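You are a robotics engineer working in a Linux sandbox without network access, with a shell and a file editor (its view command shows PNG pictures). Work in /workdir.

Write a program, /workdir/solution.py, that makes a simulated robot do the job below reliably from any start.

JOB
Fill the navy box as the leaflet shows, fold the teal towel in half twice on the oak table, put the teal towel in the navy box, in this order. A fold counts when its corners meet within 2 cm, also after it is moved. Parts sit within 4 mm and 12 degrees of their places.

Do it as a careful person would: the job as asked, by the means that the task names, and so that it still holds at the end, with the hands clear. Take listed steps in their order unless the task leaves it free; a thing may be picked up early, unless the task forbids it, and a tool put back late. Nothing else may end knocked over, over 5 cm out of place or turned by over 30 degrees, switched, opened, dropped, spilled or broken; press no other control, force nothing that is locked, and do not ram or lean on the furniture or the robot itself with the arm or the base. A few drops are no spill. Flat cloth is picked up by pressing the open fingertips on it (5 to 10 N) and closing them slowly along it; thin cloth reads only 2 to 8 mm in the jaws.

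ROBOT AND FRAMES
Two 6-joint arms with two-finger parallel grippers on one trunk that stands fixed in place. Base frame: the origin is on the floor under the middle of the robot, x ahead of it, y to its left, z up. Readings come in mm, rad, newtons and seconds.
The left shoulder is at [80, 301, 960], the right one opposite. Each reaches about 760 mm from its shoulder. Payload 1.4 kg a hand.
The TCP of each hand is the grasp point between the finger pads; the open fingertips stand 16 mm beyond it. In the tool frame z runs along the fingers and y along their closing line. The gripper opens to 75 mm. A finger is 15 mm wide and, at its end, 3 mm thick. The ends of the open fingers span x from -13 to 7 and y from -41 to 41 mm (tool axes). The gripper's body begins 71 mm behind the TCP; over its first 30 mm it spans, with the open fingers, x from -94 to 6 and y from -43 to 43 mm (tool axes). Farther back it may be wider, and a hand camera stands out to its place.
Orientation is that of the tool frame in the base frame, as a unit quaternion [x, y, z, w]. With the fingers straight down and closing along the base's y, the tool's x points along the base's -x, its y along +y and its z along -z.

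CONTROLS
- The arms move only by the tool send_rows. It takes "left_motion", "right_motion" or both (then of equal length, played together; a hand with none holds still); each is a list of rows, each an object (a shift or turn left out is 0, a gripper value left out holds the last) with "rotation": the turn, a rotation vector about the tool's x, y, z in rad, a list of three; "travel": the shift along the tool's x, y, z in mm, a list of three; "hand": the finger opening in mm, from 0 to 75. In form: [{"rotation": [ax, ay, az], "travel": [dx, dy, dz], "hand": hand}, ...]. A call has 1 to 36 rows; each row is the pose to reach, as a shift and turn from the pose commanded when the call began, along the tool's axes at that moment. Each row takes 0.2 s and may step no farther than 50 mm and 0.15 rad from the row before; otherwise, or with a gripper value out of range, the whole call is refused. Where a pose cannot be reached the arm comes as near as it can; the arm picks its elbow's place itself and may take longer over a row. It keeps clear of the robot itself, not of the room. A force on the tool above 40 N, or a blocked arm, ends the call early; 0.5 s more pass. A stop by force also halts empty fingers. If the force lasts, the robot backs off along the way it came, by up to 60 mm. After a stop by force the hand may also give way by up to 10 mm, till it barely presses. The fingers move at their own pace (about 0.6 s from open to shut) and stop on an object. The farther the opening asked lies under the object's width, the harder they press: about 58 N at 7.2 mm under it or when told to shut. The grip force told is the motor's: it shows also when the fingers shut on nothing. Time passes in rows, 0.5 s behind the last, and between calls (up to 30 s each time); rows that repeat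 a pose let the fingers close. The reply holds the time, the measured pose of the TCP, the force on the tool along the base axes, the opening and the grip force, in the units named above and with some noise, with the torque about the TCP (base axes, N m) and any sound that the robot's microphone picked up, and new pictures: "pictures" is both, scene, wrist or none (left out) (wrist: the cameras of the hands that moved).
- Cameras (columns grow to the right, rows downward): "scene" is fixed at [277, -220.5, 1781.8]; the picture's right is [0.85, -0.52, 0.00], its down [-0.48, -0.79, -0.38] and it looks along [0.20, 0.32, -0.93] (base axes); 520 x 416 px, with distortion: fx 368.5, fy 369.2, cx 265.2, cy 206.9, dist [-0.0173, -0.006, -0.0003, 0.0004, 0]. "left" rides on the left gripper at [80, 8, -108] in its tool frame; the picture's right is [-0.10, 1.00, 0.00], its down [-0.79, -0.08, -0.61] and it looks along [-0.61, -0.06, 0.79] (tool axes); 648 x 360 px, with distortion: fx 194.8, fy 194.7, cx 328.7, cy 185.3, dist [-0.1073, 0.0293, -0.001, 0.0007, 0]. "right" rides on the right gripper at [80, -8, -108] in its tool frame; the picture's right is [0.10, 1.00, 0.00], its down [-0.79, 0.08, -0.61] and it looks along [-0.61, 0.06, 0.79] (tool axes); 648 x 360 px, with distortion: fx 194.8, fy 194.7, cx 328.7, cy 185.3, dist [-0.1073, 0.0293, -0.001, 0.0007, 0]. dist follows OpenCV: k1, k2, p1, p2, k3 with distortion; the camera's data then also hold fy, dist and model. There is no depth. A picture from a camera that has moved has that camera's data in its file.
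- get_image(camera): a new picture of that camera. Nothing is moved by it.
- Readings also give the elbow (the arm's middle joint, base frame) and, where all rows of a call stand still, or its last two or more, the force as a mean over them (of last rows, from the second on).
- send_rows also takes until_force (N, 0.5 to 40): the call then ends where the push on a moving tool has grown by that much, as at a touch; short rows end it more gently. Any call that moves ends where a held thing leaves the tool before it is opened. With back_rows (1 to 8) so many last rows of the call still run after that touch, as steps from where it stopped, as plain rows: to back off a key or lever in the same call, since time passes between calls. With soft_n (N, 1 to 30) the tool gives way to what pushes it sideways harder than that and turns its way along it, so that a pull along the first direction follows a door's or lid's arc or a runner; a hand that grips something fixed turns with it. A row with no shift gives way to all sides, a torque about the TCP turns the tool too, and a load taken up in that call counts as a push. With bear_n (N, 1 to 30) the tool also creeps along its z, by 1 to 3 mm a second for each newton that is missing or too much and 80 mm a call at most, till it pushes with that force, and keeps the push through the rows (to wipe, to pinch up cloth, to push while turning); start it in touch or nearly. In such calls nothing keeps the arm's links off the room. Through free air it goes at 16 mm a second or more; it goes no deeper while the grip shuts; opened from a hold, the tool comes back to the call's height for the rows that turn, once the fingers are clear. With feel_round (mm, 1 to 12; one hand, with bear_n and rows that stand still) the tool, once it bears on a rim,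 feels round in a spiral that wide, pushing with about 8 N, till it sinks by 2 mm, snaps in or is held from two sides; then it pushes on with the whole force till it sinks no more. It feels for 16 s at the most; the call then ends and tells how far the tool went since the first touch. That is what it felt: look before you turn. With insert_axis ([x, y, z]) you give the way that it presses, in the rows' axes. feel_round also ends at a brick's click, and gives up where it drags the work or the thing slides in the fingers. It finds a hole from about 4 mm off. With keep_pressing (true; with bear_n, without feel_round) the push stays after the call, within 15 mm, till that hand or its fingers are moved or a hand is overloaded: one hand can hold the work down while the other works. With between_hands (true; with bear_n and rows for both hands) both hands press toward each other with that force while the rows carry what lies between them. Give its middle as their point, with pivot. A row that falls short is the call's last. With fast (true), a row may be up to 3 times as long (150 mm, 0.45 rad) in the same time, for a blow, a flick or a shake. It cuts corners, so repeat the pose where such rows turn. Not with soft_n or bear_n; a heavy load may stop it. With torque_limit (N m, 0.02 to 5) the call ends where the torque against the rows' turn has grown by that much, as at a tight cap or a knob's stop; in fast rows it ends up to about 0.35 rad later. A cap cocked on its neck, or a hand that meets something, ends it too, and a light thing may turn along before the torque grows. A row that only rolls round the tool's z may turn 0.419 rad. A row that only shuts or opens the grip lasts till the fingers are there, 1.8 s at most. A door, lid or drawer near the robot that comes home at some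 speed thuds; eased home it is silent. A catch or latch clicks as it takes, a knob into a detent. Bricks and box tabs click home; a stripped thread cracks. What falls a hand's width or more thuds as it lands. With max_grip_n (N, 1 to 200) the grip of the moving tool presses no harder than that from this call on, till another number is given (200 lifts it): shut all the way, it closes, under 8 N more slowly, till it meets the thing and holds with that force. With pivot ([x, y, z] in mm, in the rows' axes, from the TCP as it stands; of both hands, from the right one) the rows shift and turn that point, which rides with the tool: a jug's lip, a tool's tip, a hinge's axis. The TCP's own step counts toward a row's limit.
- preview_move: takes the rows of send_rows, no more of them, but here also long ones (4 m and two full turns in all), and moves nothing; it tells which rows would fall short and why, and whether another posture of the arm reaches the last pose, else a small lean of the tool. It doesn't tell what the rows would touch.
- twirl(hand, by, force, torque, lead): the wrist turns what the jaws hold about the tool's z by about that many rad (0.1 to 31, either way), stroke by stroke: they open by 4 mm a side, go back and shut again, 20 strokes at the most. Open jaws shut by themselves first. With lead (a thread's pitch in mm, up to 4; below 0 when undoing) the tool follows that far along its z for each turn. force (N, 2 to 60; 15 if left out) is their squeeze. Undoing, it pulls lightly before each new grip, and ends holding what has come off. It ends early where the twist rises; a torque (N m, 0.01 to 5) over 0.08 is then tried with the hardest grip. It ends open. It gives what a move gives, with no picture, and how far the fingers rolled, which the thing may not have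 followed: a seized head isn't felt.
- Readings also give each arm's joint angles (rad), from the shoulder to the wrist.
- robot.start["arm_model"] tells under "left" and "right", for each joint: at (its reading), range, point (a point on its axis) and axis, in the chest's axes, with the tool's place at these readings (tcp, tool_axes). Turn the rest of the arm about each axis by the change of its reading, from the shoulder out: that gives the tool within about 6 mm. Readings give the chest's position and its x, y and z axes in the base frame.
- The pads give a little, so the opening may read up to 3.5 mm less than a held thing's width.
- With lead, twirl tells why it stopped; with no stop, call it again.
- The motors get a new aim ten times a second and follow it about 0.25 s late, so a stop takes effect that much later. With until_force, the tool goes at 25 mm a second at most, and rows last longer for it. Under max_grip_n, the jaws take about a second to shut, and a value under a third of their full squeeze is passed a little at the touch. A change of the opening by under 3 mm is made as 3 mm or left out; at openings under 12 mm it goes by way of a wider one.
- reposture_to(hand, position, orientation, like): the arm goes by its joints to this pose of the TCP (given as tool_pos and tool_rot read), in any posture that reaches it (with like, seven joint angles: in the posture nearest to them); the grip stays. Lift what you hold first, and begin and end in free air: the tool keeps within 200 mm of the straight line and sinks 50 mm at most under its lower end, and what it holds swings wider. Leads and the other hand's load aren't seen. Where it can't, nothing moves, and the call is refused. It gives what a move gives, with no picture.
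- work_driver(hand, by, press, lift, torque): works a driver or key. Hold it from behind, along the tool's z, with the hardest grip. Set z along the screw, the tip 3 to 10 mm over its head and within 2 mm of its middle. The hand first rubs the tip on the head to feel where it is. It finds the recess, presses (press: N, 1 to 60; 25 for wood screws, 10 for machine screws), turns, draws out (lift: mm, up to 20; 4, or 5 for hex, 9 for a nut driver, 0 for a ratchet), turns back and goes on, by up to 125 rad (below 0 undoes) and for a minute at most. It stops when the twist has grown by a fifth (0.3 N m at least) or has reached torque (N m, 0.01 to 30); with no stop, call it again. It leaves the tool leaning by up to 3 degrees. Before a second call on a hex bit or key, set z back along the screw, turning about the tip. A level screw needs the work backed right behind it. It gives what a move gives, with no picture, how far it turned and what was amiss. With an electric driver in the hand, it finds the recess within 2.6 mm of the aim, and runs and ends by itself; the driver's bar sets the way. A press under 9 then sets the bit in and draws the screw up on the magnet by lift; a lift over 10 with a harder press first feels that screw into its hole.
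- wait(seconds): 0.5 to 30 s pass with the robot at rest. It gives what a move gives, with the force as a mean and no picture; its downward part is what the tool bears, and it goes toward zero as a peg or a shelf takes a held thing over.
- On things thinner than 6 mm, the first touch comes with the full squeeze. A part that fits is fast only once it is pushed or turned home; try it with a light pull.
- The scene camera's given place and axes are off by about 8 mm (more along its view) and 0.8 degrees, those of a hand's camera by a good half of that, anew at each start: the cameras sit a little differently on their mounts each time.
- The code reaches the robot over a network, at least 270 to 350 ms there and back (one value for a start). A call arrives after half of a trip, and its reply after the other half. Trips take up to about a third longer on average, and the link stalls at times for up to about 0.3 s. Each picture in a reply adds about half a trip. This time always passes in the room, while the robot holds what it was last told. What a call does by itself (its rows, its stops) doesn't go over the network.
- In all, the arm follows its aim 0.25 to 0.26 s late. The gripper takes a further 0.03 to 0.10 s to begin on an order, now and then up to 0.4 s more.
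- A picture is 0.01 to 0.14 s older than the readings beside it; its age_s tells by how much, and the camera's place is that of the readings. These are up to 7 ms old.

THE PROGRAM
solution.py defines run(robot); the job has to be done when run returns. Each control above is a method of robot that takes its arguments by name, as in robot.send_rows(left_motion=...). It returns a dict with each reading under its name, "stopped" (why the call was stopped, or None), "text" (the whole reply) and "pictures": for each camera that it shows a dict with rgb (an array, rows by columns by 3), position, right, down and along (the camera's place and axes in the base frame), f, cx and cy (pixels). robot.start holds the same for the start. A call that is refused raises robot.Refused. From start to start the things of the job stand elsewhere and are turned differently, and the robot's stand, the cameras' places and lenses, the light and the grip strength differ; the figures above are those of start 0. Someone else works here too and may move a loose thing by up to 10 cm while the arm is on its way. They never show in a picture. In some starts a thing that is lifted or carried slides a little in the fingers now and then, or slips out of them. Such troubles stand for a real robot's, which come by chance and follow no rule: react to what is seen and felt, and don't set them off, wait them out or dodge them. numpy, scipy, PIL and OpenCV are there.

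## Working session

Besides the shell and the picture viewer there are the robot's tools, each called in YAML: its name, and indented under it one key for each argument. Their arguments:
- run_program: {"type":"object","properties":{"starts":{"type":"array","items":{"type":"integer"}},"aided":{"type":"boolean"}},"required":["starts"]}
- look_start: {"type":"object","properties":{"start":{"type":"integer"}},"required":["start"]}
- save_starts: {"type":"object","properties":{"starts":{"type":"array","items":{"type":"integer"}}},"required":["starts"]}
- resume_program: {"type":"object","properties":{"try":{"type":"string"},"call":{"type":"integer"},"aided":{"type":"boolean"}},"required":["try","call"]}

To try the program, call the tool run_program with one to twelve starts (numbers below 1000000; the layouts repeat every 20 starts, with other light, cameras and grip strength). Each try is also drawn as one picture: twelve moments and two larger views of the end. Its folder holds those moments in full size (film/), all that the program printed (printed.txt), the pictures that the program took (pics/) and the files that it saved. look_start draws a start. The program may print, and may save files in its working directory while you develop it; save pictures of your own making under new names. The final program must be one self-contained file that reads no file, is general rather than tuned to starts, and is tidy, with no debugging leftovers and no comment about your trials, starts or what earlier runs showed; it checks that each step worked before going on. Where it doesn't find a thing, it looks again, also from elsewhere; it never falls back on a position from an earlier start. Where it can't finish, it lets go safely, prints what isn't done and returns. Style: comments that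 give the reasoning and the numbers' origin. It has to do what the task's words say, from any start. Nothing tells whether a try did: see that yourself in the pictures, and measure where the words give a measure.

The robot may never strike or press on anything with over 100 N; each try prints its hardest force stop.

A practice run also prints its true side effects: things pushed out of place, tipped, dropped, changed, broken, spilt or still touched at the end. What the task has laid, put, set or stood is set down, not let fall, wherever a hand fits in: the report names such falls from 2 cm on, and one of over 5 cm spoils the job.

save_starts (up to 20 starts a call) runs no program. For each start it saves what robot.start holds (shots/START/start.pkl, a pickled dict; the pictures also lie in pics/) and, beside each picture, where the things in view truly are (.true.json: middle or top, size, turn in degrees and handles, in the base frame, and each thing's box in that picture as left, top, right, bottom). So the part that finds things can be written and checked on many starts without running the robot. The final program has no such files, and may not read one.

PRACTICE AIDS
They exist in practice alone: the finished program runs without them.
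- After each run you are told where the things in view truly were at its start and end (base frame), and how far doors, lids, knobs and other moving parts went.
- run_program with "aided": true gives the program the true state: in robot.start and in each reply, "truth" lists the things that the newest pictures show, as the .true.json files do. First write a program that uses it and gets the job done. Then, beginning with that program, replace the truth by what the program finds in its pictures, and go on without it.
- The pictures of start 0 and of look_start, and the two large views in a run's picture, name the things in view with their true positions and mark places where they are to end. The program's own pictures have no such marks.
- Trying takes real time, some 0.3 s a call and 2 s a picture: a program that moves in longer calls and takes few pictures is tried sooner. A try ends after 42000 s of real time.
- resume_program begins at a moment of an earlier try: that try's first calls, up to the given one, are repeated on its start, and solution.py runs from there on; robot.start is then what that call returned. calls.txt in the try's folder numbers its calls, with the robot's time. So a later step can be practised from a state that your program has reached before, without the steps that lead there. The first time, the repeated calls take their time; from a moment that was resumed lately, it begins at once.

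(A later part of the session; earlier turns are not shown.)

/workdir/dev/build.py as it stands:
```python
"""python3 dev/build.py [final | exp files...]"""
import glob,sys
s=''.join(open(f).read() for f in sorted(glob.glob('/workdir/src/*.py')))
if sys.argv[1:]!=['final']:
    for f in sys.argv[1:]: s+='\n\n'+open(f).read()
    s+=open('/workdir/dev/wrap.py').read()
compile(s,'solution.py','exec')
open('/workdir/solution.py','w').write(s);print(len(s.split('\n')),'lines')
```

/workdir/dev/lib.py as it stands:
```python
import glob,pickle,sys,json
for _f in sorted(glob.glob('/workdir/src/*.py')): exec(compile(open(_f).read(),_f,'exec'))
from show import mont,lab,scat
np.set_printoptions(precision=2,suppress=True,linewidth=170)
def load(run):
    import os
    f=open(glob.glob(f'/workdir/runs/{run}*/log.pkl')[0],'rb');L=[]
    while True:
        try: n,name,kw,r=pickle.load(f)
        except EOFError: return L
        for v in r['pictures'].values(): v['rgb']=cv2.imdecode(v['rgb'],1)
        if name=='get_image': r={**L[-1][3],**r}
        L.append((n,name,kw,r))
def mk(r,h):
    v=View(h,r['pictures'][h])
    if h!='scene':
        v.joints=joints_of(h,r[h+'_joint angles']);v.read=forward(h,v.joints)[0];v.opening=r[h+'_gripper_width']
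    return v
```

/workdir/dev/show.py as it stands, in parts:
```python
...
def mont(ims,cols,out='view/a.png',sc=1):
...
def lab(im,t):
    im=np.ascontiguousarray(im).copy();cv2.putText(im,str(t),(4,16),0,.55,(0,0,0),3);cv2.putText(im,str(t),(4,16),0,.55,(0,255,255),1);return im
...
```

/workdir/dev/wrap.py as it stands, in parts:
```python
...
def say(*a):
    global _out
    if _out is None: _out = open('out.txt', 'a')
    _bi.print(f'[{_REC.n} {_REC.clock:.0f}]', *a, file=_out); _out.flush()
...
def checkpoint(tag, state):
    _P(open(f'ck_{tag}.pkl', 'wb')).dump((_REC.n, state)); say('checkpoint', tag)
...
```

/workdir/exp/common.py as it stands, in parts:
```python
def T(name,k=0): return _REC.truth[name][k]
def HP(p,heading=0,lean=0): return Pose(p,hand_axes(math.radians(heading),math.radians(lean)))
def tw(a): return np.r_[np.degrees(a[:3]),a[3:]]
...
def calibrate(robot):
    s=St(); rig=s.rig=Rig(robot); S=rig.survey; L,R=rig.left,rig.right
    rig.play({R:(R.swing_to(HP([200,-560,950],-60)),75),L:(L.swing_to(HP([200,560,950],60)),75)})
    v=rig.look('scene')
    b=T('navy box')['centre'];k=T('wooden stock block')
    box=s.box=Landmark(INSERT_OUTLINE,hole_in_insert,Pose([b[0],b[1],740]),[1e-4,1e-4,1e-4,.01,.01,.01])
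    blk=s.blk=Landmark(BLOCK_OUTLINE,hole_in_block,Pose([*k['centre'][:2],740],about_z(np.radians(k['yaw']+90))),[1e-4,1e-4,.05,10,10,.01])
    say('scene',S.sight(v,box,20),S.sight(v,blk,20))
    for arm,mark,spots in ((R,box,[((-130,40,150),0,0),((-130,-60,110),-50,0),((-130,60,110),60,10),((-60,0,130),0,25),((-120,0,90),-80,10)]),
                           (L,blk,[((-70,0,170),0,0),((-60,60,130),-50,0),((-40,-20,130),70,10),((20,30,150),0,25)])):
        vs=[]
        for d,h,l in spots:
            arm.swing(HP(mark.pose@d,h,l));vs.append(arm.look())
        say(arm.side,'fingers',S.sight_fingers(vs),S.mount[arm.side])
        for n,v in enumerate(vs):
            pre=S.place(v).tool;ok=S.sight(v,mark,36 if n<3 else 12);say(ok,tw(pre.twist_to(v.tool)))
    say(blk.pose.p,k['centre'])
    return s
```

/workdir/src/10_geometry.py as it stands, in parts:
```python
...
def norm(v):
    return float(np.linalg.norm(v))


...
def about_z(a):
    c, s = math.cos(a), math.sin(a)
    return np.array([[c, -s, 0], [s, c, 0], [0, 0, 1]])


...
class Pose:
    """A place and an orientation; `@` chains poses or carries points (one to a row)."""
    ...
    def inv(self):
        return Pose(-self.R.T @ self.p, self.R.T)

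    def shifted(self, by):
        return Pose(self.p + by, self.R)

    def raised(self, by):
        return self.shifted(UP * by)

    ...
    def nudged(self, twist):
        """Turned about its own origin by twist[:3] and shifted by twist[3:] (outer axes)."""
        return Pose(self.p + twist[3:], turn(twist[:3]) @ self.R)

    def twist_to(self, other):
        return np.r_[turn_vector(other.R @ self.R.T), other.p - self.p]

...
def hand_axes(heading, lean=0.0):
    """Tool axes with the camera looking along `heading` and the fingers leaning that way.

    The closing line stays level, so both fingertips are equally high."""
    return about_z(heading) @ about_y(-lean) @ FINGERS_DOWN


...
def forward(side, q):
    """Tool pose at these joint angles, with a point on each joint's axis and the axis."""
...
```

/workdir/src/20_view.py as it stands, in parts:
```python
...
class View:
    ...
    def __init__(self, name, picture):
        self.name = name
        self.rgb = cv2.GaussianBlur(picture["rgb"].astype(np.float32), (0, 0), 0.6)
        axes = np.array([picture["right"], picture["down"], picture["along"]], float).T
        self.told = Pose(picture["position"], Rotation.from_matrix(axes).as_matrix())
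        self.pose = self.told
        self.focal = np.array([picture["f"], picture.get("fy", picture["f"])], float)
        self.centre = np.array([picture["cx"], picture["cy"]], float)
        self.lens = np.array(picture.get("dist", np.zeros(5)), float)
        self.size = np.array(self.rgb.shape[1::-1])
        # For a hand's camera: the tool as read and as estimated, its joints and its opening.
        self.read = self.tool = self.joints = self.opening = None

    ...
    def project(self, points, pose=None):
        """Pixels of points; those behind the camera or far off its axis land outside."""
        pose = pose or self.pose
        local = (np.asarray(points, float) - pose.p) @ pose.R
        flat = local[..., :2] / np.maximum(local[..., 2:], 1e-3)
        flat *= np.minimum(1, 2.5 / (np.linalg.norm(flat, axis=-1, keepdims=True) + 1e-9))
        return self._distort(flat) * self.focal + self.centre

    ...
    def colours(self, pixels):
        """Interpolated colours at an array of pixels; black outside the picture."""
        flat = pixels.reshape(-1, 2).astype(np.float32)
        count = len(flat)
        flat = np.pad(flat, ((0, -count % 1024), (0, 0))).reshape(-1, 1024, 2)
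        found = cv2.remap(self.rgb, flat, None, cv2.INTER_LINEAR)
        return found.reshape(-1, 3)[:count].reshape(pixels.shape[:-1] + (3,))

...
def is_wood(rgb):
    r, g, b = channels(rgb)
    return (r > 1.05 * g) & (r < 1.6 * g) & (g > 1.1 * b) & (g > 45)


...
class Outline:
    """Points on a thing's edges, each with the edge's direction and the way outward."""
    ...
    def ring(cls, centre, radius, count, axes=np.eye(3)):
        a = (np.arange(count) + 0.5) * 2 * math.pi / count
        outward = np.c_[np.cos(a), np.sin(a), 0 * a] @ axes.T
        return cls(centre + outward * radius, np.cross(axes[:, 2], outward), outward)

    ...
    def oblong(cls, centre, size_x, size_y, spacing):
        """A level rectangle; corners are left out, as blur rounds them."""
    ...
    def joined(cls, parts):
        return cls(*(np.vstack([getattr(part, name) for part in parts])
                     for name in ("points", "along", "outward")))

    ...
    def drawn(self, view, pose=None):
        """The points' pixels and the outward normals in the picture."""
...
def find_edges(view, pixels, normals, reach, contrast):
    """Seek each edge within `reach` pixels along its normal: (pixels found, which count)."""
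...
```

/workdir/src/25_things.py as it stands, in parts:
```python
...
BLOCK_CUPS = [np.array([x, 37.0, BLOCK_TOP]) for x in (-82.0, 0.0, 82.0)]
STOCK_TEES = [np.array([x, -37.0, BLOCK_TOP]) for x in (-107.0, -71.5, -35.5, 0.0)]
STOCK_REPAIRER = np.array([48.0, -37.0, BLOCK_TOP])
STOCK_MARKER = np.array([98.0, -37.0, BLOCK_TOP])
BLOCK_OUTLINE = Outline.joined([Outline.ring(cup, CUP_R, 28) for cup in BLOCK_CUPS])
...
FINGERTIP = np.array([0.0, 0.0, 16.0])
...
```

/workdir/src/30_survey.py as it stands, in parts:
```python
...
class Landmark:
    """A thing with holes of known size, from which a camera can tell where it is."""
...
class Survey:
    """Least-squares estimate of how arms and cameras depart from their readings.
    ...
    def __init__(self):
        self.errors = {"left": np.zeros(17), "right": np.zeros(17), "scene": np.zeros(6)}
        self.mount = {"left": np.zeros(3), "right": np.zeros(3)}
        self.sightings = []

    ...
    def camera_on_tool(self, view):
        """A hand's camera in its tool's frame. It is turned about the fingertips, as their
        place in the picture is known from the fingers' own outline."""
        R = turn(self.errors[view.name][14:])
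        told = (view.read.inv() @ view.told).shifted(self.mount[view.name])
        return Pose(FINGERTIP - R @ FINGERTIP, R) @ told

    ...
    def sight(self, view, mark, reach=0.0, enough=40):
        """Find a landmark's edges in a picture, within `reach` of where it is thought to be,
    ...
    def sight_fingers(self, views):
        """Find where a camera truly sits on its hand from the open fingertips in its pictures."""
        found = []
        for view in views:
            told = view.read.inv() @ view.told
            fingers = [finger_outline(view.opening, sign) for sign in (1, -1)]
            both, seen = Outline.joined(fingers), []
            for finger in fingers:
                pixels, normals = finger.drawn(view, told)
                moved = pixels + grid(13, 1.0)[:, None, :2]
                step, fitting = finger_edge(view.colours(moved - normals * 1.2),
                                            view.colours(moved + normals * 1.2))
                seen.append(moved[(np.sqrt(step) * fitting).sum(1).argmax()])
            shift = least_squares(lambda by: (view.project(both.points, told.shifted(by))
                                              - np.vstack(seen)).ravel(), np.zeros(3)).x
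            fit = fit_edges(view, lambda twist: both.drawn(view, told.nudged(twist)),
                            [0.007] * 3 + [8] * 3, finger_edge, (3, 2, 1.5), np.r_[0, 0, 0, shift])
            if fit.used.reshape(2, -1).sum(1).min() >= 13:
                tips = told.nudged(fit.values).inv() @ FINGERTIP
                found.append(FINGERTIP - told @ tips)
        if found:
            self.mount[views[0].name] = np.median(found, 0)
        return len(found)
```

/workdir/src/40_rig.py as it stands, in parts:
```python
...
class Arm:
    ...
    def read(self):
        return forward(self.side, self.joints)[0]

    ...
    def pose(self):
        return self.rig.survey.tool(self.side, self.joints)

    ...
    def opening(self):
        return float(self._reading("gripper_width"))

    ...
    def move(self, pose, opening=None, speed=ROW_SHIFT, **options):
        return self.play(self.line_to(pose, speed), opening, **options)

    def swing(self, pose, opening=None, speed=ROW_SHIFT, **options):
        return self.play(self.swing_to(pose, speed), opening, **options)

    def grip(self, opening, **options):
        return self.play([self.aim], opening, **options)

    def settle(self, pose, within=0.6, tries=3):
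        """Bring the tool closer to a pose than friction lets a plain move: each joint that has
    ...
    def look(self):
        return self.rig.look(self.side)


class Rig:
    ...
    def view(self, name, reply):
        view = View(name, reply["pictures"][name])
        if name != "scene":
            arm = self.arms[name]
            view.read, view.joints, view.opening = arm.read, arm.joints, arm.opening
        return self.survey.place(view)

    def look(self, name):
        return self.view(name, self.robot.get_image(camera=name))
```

View /workdir/view/a.png

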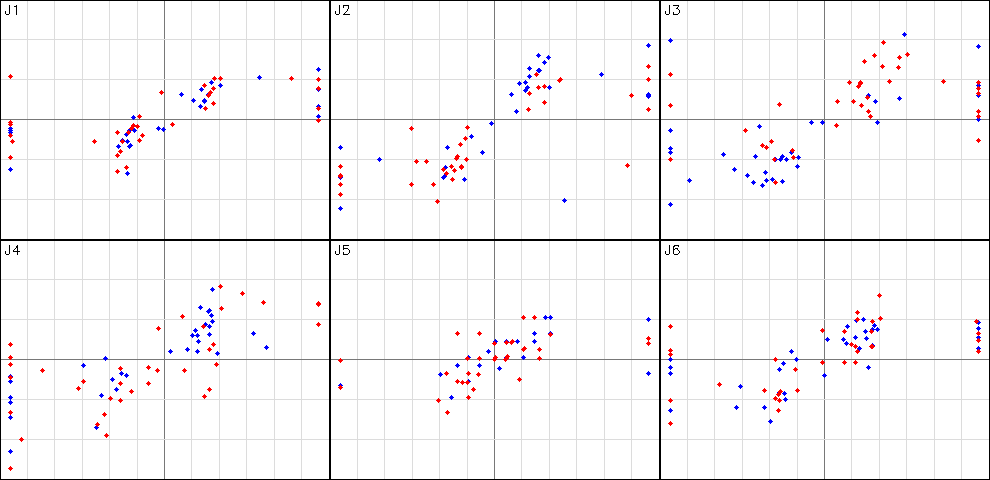

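```bash
cd /workdir && python3 - <<'E'
s=open('src/30_survey.py').read()
s=s.replace('''        self.mount = {"left": np.zeros(3), "right": np.zeros(3)}
''','''        self.mount = {}  # each hand's camera in its tool's frame
''').replace('''        told = (view.read.inv() @ view.told).shifted(self.mount[view.name])
        return Pose(FINGERTIP - R @ FINGERTIP, R) @ told''','''        mount = self.mount.setdefault(view.name, forward(view.name, view.joints)[0].inv() @ view.told)
        return Pose(FINGERTIP - R @ FINGERTIP, R) @ mount''')
s=s.replace('''        found = []
        for view in views:
            told = view.read.inv() @ view.told
''','''        found, side = [], views[0].name
        told = self.mount[side]
        for view in views:
''').replace("self.mount[views[0].name] = np.median(found, 0)","self.mount[side] = told.shifted(np.median(found, 0))")
open('src/30_survey.py','w').write(s)
s=open('src/20_view.py').read()
s=s.replace('''the tool as read and as estimated, its joints and its opening.
        self.read = self.tool''','''the tool's estimated pose, the arm's joints and the opening.
        self.tool''')
open('src/20_view.py','w').write(s)
s=open('src/40_rig.py').read()
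s=s.replace("view.read, view.joints, view.opening = arm.read, arm.joints, arm.opening","view.joints, view.opening = arm.joints, arm.opening")
open('src/40_rig.py','w').write(s)
s=open('exp/common.py').read()
s=s.replace("""        vs=[]
""","""        tc=np.array(T('teal towel')['centre']);vs=[]
        for dy in (60,110):
            arm.swing(HP([min(tc[0]-60,370),tc[1]+(dy if arm is L else -dy),860],-30 if arm is L else 30,10));vs.append(arm.look())
""").replace("S.mount[arm.side])","S.mount[arm.side].p)").replace("enumerate(vs):","enumerate(vs[2:]):")
s=s.replace("    say(blk.pose.p,k['centre'])","        if arm is R: R.swing(HP([300,-400,900],-20))\n    say(blk.pose.p,k['centre'])")
s+='''
def st(arm,tag=''):
    r=arm.rig.reply
    say(tag,'p',arm.pose.p,'aim-read',tw(arm.read.twist_to(arm.aim)),'F',arm.force,'T',r[arm.side+'_ft_torque'],'w',arm.opening,r[arm.side+'_finger_force'])
def tr(name,k=0):
    t=T(name,k);say('   truth',name,t.get('centre'),t.get('yaw'),t.get('tilt'),t.get('foot_top_z'),t.get('own_corners',''),t.get('lies_open',''),t.get('top_z',''))
'''
open('exp/common.py','w').write(s)
E
cat > exp/e2.py <<'E'
def run(robot):
    s=calibrate(robot);checkpoint('cal',s)
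    rig=s.rig;R=rig.right;L=rig.left;blk=s.blk;S=rig.survey
    G=Pose([0,63.75,24],hand_axes(0,0))
    L.swing((blk.pose@G).raised(70),32);v=L.look();say(S.sight(v,blk,8))
    L.move((blk.pose@G).raised(22));L.settle((blk.pose@G).raised(22),1);st(L,'above');v=L.look()
    L.move(blk.pose@G,speed=6,until_force=8);st(L,'down')
    L.grip(0);st(L,'shut');L.look();tr('wooden stock block')
    P=L.pose
    L.move(P.raised(10),speed=4);st(L,'lift10');L.look();tr('wooden stock block')
    L.move(P.raised(25),speed=5);st(L,'lift25');L.look();tr('wooden stock block');rig.look('scene')
    Q=Pose([430,0,740])@G
    L.move(Q.raised(28),speed=20);st(L,'over');L.look();tr('wooden stock block');rig.look('scene')
    for dz in(15,10,6,3,0,-3):
        L.move(Q.raised(dz),speed=4);st(L,f'lower{dz}')
    L.look();tr('wooden stock block')
    L.grip(32);st(L,'open');L.move(Q.raised(70));L.look();tr('wooden stock block')
    L.swing(HP([300,350,900],0));rig.look('scene');tr('wooden stock block');tr('teal towel')
    s.blk2=Landmark(BLOCK_OUTLINE,hole_in_block,Pose([430,0,744]),[.02,.02,.05,10,10,3])
    checkpoint('moved',s)
E
python3 dev/build.py exp/common.py exp/e2.py
```

```text
882 lines
```

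run_program:
  starts: [3]
  aided: true

```text
start 3: the program ran to its end; ended at 92 s after 59 calls; force stops 0; side effects: none; picture: runs/006_start3/film.png
truly, at the start (base frame, mm): white gift ball middle [634.0, 341.0, 761.0], turned -126.0 degrees; yellow gift ball middle [635.0, 433.0, 761.0], turned 81.0 degrees; pink gift ball middle [538.0, 486.0, 761.0], turned 173.0 degrees; orange golf tee middle [349.0, 337.0, 781.0], turned -92.0 degrees; orange golf tee middle [384.0, 337.0, 781.0], turned -92.0 degrees; orange golf tee middle [420.0, 335.0, 781.0], turned -92.0 degrees; orange golf tee middle [456.0, 334.0, 781.0], turned -92.0 degrees; silver pitch repairer middle [504.0, 331.0, 782.0], turned -92.0 degrees; red ball marker middle [554.0, 329.0, 766.0], turned -92.0 degrees; teal towel middle [476.0, 81.0, 743.0], its own corners [[322.0, 271.0, 743.0], [342.0, -109.0, 743.0], [620.0, -105.0, 743.0], [601.0, 275.0, 745.0]], 100% lying open; oak table top [640.0, 50.0, 740.0], turned -90.0 degrees; navy box top [561.0, -285.0, 746.0], turned -90.0 degrees; wooden stock block middle [457.0, 370.0, 751.0], turned -92.0 degrees; navy box middle [500.0, -285.0, 757.0], turned -90.0 degrees
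truly, at the end (base frame, mm): white gift ball middle [634.0, 341.0, 761.0], turned -126.0 degrees; yellow gift ball middle [635.0, 433.0, 761.0], turned 81.0 degrees; pink gift ball middle [538.0, 486.0, 761.0], turned 173.0 degrees; orange golf tee middle [327.0, -29.0, 781.0], turned -90.0 degrees; orange golf tee middle [364.0, -28.0, 781.0], turned -90.0 degrees; orange golf tee middle [399.0, -29.0, 781.0], turned -90.0 degrees; orange golf tee middle [437.0, -28.0, 781.0], turned -90.0 degrees; silver pitch repairer middle [483.0, -27.0, 782.0], turned -90.0 degrees; red ball marker middle [536.0, -25.0, 766.0], turned -89.0 degrees; teal towel middle [470.0, -101.0, 758.0], its own corners [[307.0, -66.0, 743.0], [348.0, -157.0, 743.0], [625.0, -154.0, 743.0], [577.0, -52.0, 743.0]], 27% lying open; oak table top [640.0, 50.0, 740.0], turned -90.0 degrees; navy box top [561.0, -285.0, 746.0], turned -90.0 degrees; navy box middle [500.0, -285.0, 757.0], turned -90.0 degrees; wooden stock block middle [435.0, 10.0, 751.0], turned -89.0 degrees
```

```bash
cd /workdir && cat runs/006_start3/out.txt | cut -c1-210
```

```text
[2 4] scene True True
[16 29] right fingers 2 [  82.41   -9.04 -104.41]
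[16 29] True [-1.77  2.5  -1.05  2.31 -1.96  2.04]
[16 29] True [ 0.24  0.09 -0.17  2.17  2.77  0.29]
[16 29] True [-0.41  0.3  -0.06 -0.76 -2.87  0.18]
[16 29] True [-0.    0.17 -0.17 -1.6  -0.9  -0.99]
[16 29] True [ 0.05  0.09  0.14  0.33  1.08 -0.44]
[29 53] left fingers 4 [  81.29    8.45 -108.76]
[29 53] True [-0.09 -0.51  2.41 -4.34  4.7   6.19]
[29 53] True [ 1.12 -0.12  0.27  0.18 -1.81 -0.81]
[29 53] True [-1.43  0.22 -0.18 -0.07  1.28  0.4 ]
[29 53] True [ 0.07  0.51  0.26 -0.3  -1.15 -2.82]
[29 53] [461.26 372.59 740.  ] [457.0, 370.0, 751.0]
[29 53] checkpoint cal
[31 56] True
[35 62] above p [464.31 435.68 784.76] aim-read [ 0.17 -0.17  0.03 -0.16  0.19  2.25] F [ 1.1 -0.3 -0.2] T [-0.02, 0.04, -0.02] w 32.0 0.1
[37 64] down p [463.72 436.47 774.79] aim-read [ -0.16   0.25   0.06  -0.37  -0.2  -10.81] F [-0.1 -0.3  2.3] T [-0.04, 0.0, -0.02] w 32.0 0.1
[38 66] shut p [461.41 436.86 774.67] aim-read [  0.29  -0.21   1.94   1.88  -0.58 -10.69] F [-0.14  0.21  5.36] T [-0.18, -0.09, -0.38] w 24.2 54.6
[39 66]    truth wooden stock block [457.0, 370.0, 751.0] -92.0 0 [740.0, 762.0]   
[40 68] lift10 p [459.63 436.87 777.22] aim-read [ 0.05 -0.58  0.23  1.86 -0.01  7.45] F [ 0.   0.4 -2.5] T [-0.09, -0.07, -0.01] w 23.4 54.9
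[41 68]    truth wooden stock block [457.0, 370.0, 751.0] -92.0 0 [740.0, 762.0]   
[42 71] lift25 p [460.31 437.   783.66] aim-read [ 0.   -0.42  0.12  1.27 -0.12 16.02] F [ 0.5  0.4 -2.7] T [0.05, -0.09, 0.04] w 23.0 55.2
[43 71]    truth wooden stock block [458.0, 371.0, 754.0] -92.0 2 [740.0, 768.0]   
[45 77] over p [432.56  70.36 789.98] aim-read [-0.61 -0.02 -0.03 -2.54 -6.62  1.98] F [ 0.3  0.6 -2.2] T [-0.08, -0.01, -0.07] w 23.0 54.8
[46 77]    truth wooden stock block [434.0, 12.0, 756.0] -89.0 4 [740.0, 773.0]   
[48 79] lower15 p [433.8   69.61 784.41] aim-read [-0.47  0.23 -0.09 -3.85 -5.81 -5.44] F [0.3 2.1 0.4] T [-0.29, -0.03, -0.05] w 22.6 55.1
[49 81] lower10 p [434.12  68.4  781.09] aim-read [-0.41  0.33  0.03 -4.19 -4.59 -7.11] F [-1.7  2.3 -0.1] T [-0.21, -0.13, -0.09] w 22.6 54.6
[50 82] lower6 p [433.78  68.6  779.9 ] aim-read [-0.41  0.33  0.03 -3.87 -4.76 -9.92] F [-0.3  0.7  3.5] T [-0.18, -0.08, -0.01] w 22.6 54.3
[51 83] lower3 p [433.78  68.6  779.9 ] aim-read [ -0.41   0.33   0.03  -3.9   -4.74 -12.92] F [0.8 0.5 4.1] T [-0.15, -0.12, -0.01] w 22.6 54.8
[52 84] lower0 p [433.78  68.6  779.9 ] aim-read [ -0.41   0.33   0.03  -3.93  -4.72 -15.93] F [-0.1  1.9  4.7] T [-0.15, -0.19, -0.01] w 22.6 54.9
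[53 85] lower-3 p [433.78  68.6  779.9 ] aim-read [ -0.41   0.33   0.03  -3.96  -4.7  -18.93] F [0.5 2.5 5.7] T [-0.12, -0.13, 0.02] w 22.6 55.3
[54 85]    truth wooden stock block [435.0, 10.0, 751.0] -90.0 0 [740.0, 762.0]   
[55 87] open p [435.26  64.9  772.74] aim-read [  0.04   1.13  -0.03  -5.39  -1.05 -11.72] F [-0.42  0.8   2.26] T [0.0, 0.0, 0.0] w 32.0 0.1
[57 89]    truth wooden stock block [435.0, 10.0, 751.0] -89.0 0 [740.0, 762.0]   
[59 92]    truth wooden stock block [435.0, 10.0, 751.0] -89.0 0 [740.0, 762.0]   
[59 92]    truth teal towel [470.0, -101.0, 758.0] None None None [[307.0, -66.0, 743.0], [348.0, -157.0, 743.0], [625.0, -154.0, 743.0], [577.0, -52.0, 743.0]] 0.27 794.0
[59 92] checkpoint moved
[59 92] real 99
```

View /workdir/runs/006_start3/film.png

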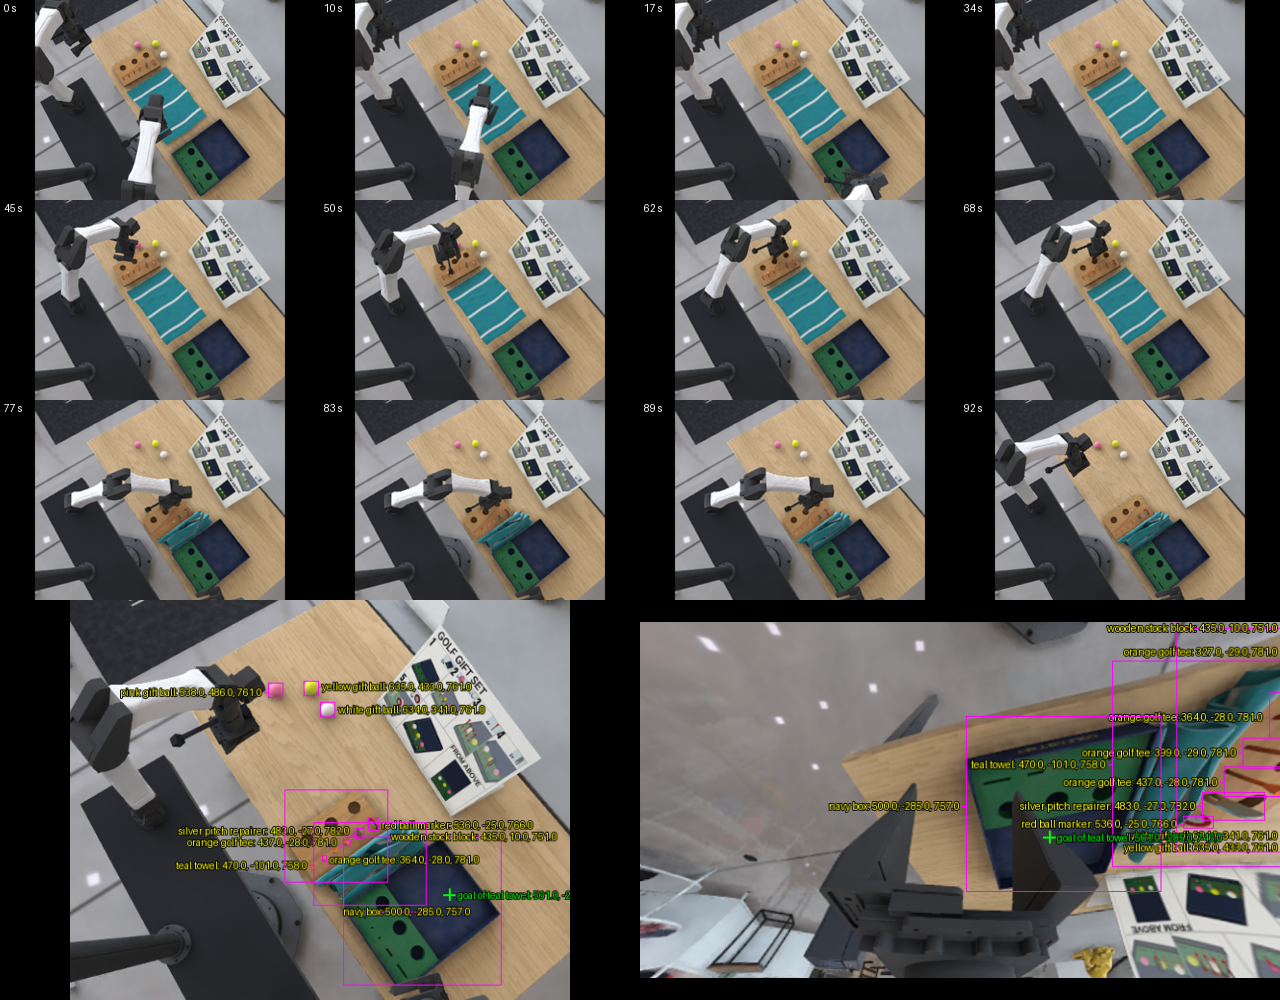

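```bash
cd /workdir && cat > dev/pics.py <<'E'
"""python3 dev/pics.py run cols scale n n n ... [crop=x0,y0,x1,y1]"""
from lib import *
L=load(sys.argv[1]);a=sys.argv[4:];crop=None
if a and a[-1].startswith('crop='): crop=[int(x) for x in a.pop()[5:].split(',')]
ns=[]
for x in a: ns+=list(range(int(x.split('-')[0]),int(x.split('-')[-1])+1))
ims=[];sc=float(sys.argv[3])
for n,name,kw,r in L:
    if n in ns:
        for h,p in r['pictures'].items():
            im=p['rgb'][...,::-1]
            if crop and h!='scene': im=im[crop[1]:crop[3],crop[0]:crop[2]]
            ims.append(lab(cv2.resize(im,None,fx=sc,fy=sc,interpolation=cv2.INTER_CUBIC if sc>1 else cv2.INTER_AREA),f'{n}{h[0]}'))
mont(ims,int(sys.argv[2]))
E
python3 dev/pics.py 006 2 1 35 39 43 46
```

```text
(no output)
```

View /workdir/view/a.png

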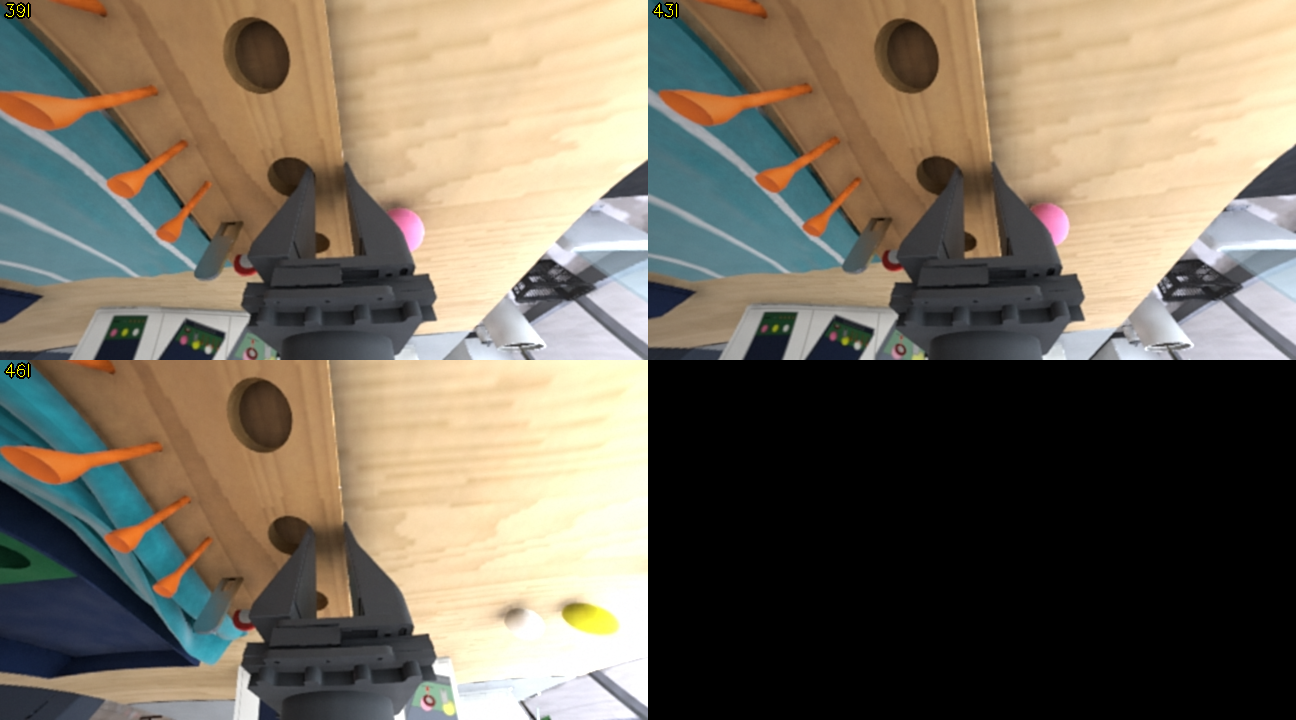

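```bash
cd /workdir && cat >> dev/lib.py <<'E'
def old(run):
    return pickle.load(open(f'/workdir/runs/{run}/log.pkl','rb'))
def top(v,pose,z,xr,yr,sc=3):
    xs=np.arange(xr[0],xr[1],1/sc);ys=np.arange(yr[1],yr[0],-1/sc)
    P=np.stack(np.broadcast_arrays(xs[None,:],ys[:,None],z),-1)
    return np.clip(v.colours(v.project(pose@P)),0,255).astype(np.uint8)[...,::-1].copy()
E
cat > dev/x.py <<'E'
from lib import *
ims=[]
for run in ('003_start3','003_start8','003_start12'):
    L=old(run)
    T={t['name']:t for t in L[1][2]['truth'] if 'centre' in t};k=T['wooden stock block']
    S=Survey()
    blk=Landmark(BLOCK_OUTLINE,hole_in_block,Pose([*k['centre'][:2],740],about_z(np.radians(k['yaw']+90))),[1e-4,1e-4,1e-4,.01,.01,.01])
    vs=[mk(r,'left') for t,c,r in L if t=='L']
    for n,v in enumerate(vs): S.sight(v,blk,36 if n<3 else 10)
    for i in (0,10):
        v=vs[i];S.sight(v,blk,0)
        im=top(v,blk.pose,22,(-140,140),(-90,90),2.2)
        f=lambda x,y:(int((x+140)*2.2),int((90-y)*2.2))
        for x in(-125,125):
            for y in(-72.5,72.5): cv2.drawMarker(im,f(x,y),(255,0,0),0,14)
        for c in BLOCK_CUPS+STOCK_TEES+[STOCK_REPAIRER,STOCK_MARKER]: cv2.drawMarker(im,f(*c[:2]),(255,0,0),0,8)
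        ims.append(im)
mont(ims,2)
E
python3 dev/x.py
```

```text
(no output)
```

View /workdir/view/a.png

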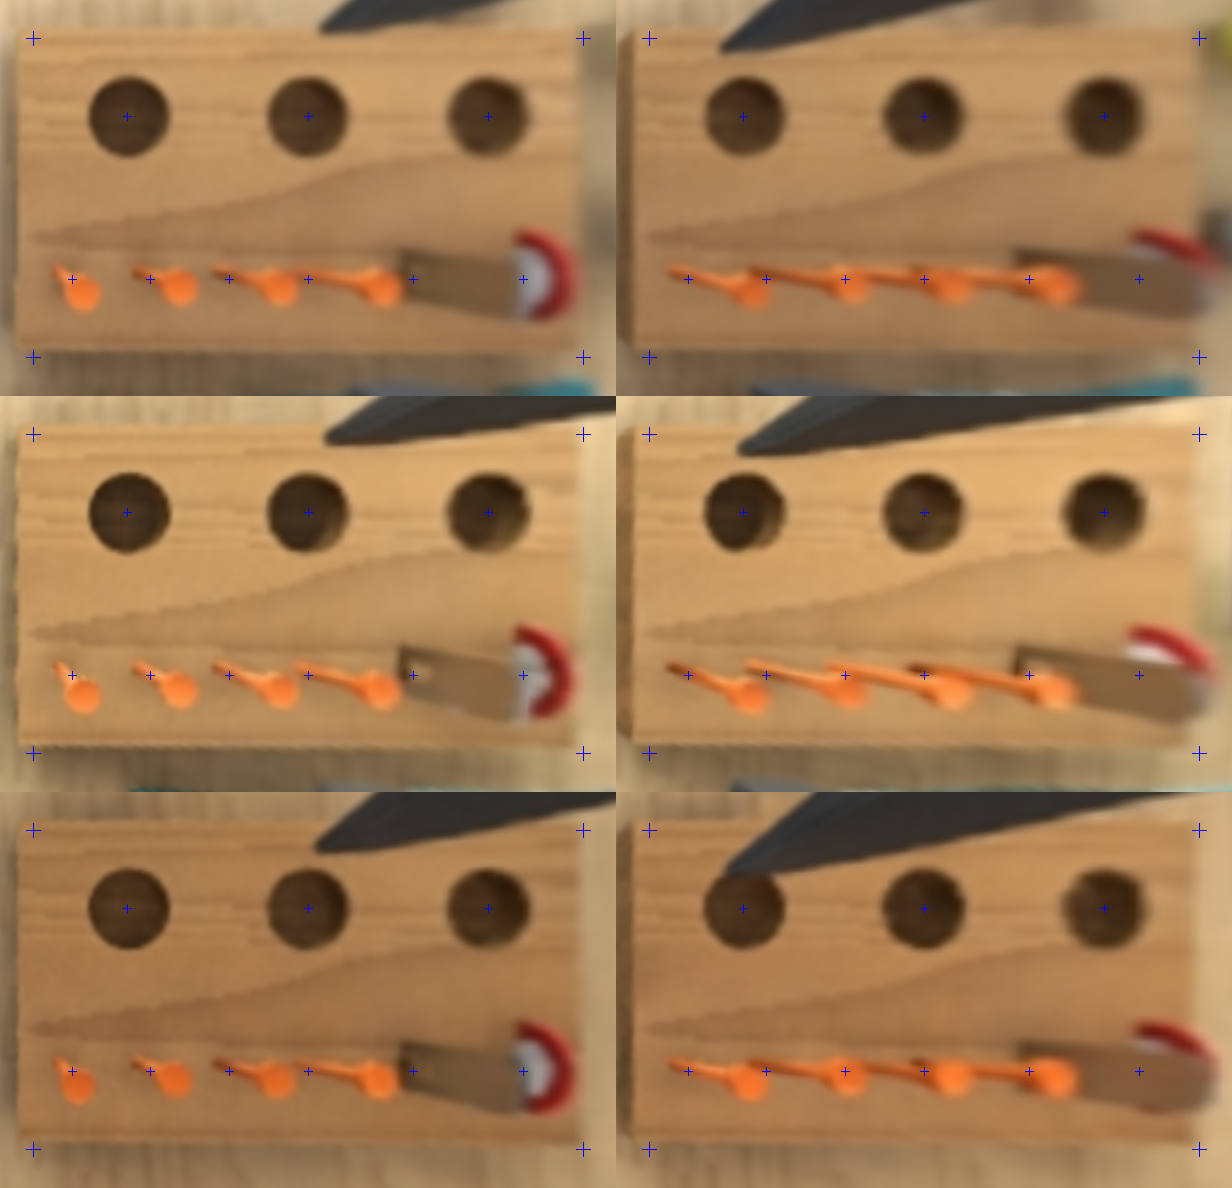

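```bash
cd /workdir && cat > dev/x.py <<'E'
from lib import *
def rim(inner,outer):
    step=np.linalg.norm(outer-inner,axis=-1)
    return step,is_wood(inner)&(step>14)
def cups(p): return Outline.joined([Outline.ring(np.array([p[0]+k*p[1],p[2],22]),p[3],28) for k in(-1,0,1)])
ob=Outline.oblong(np.array([0,0,22.]),250,145,6)
p=np.array([5,80,33,17.7]);V=[]
for run in ('003_start3','003_start8','003_start12'):
    L=old(run)
    T={t['name']:t for t in L[1][2]['truth'] if 'centre' in t};k=T['wooden stock block']
    S=Survey()
    blk=Landmark(cups(p),hole_in_block,Pose([*k['centre'][:2],740],about_z(np.radians(k['yaw']+90))),[1e-4,1e-4,1e-4,.01,.01,.01])
    vs=[mk(r,'left') for t,c,r in L if t=='L']
    for n,v in enumerate(vs): S.sight(v,blk,36 if n<3 else 10)
    for v in vs:
        if S.sight(v,blk,0): v.pose=blk.pose.inv()@v.pose;V.append(v)
for it in range(4):
    obs=[]
    for v in V:
        o=[]
        for ol,c in((cups(p),hole_in_block),(ob,rim)):
            px,nm=ol.drawn(v);f,g=find_edges(v,px,nm,3 if it<2 else 1.5,c);o.append((f,nm,g))
        obs.append(o)
    def res(x):
        out=[];ols=(cups(x[:4]),ob)
        for i,v in enumerate(V):
            P=v.pose.nudged(x[4+6*i:10+6*i]*[.01,.01,.01,1,1,1])
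            for ol,(f,nm,g) in zip(ols,obs[i]): out.append(((v.project(ol.points,P)-f)*nm).sum(1)[g])
        return np.concatenate(out)
    r=least_squares(res,np.r_[p,np.zeros(6*len(V))],loss='cauchy',f_scale=.4,max_nfev=8)
    p=r.x[:4]
    for i,v in enumerate(V): v.pose=v.pose.nudged(r.x[4+6*i:10+6*i]*[.01,.01,.01,1,1,1])
    print(p,np.median(abs(r.fun)),np.mean([o[1][2].mean() for o in obs]))
ims=[]
for i in (0,2,3,6,7,8,11,13):
    v=V[i];im=top(v,Pose(),22,(-130,130),(-60,-10),4.5)
    f=lambda x,y:(int((x+130)*4.5),int((-10-y)*4.5))
    for c in STOCK_TEES+[STOCK_REPAIRER,STOCK_MARKER]: cv2.drawMarker(im,f(*c[:2]),(255,0,0),0,8)
    ims.append(im)
mont(ims[:6],1)
pickle.dump([(v.pose.p,v.pose.R) for v in V],open('dev/blkposes.pkl','wb'))
E
python3 dev/x.py
```

```text
[ 4.67 79.95 32.48 17.97] 0.21504412743390616 0.12179487179487179
[ 4.73 80.04 32.5  17.98] 0.17833645189899638 0.11948717948717948
[ 4.79 80.08 32.54 18.  ] 0.153301273990099 0.1117948717948718
[ 4.77 80.03 32.58 18.02] 0.14501089650818036 0.11025641025641025
```

View /workdir/view/a.png

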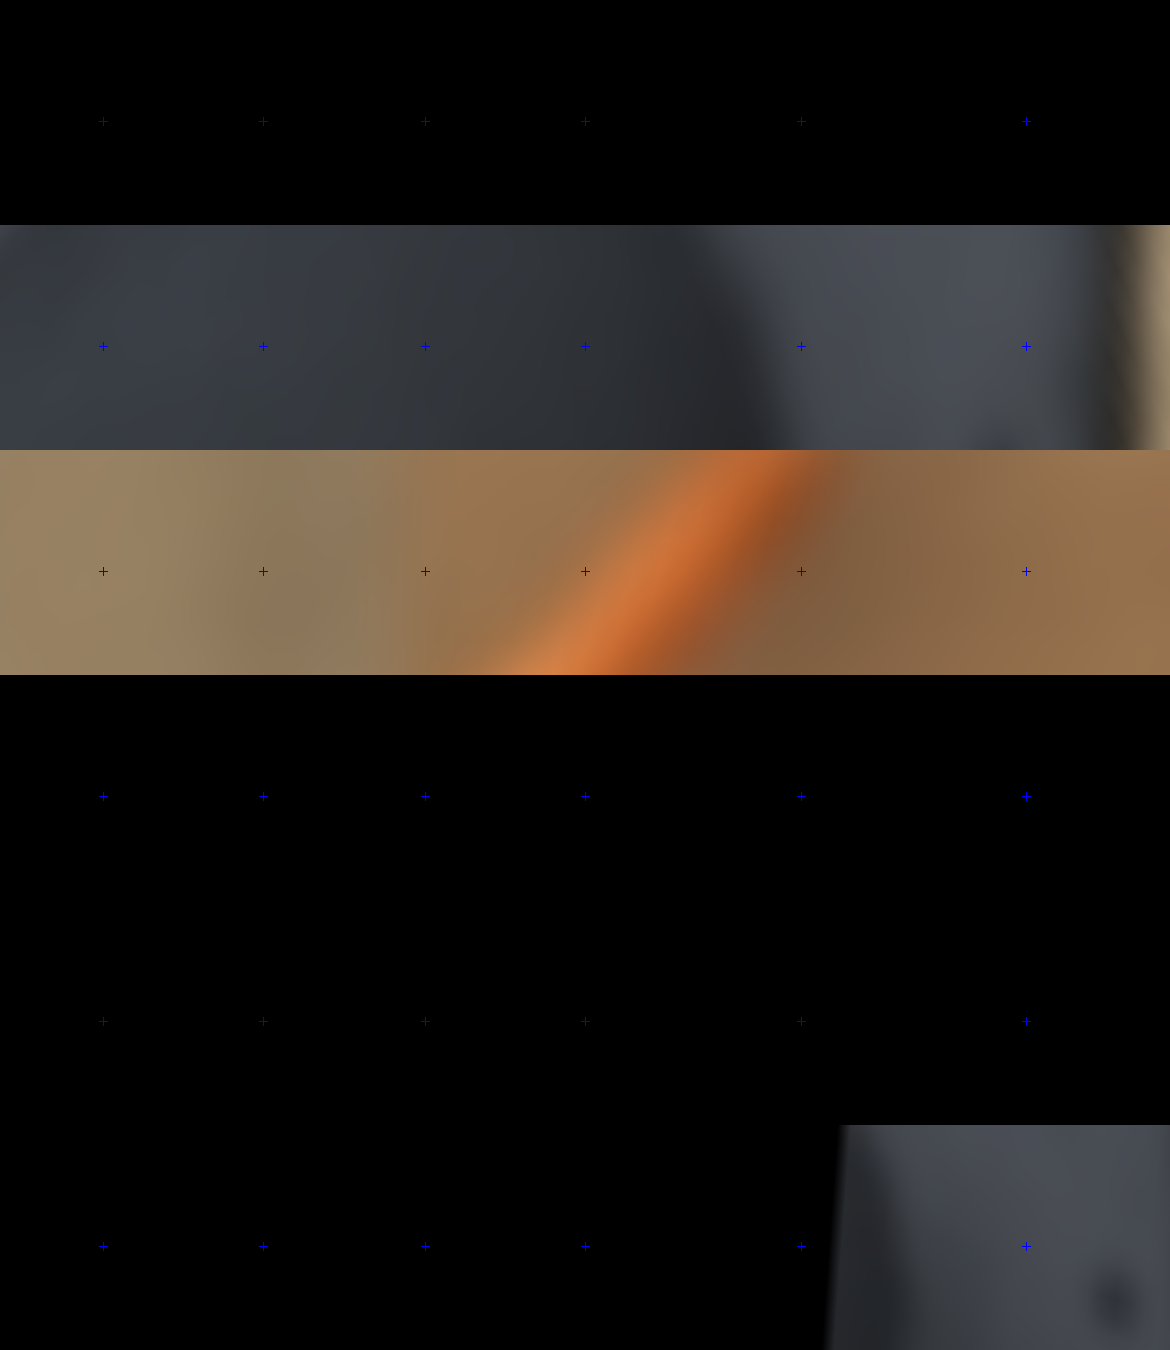

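```bash
cd /workdir && python3 - <<'E'
s=open('dev/x.py').read()
s=s.replace("if S.sight(v,blk,0): v.pose=blk.pose.inv()@v.pose;V.append(v)","if S.sight(v,blk,0): v.rel=blk.pose.inv()@v.pose;V.append(v)")
s=s.replace("for it in range(4):","for v in V: v.pose=v.rel\nfor it in range(4):").replace("(-60,-10),4.5","(-55,-15),4.5")
open('dev/x.py','w').write(s)
E
python3 dev/x.py
```

```text
[ 4.71 79.99 32.64 18.09] 0.181119536734088 0.7046153846153848
[ 4.73 80.01 32.64 18.09] 0.17485286760217855 0.7007692307692309
[ 4.86 80.02 32.6  18.12] 0.15243654343199467 0.6848717948717948
[ 4.86 80.02 32.61 18.12] 0.15268431172142177 0.6864102564102564
```

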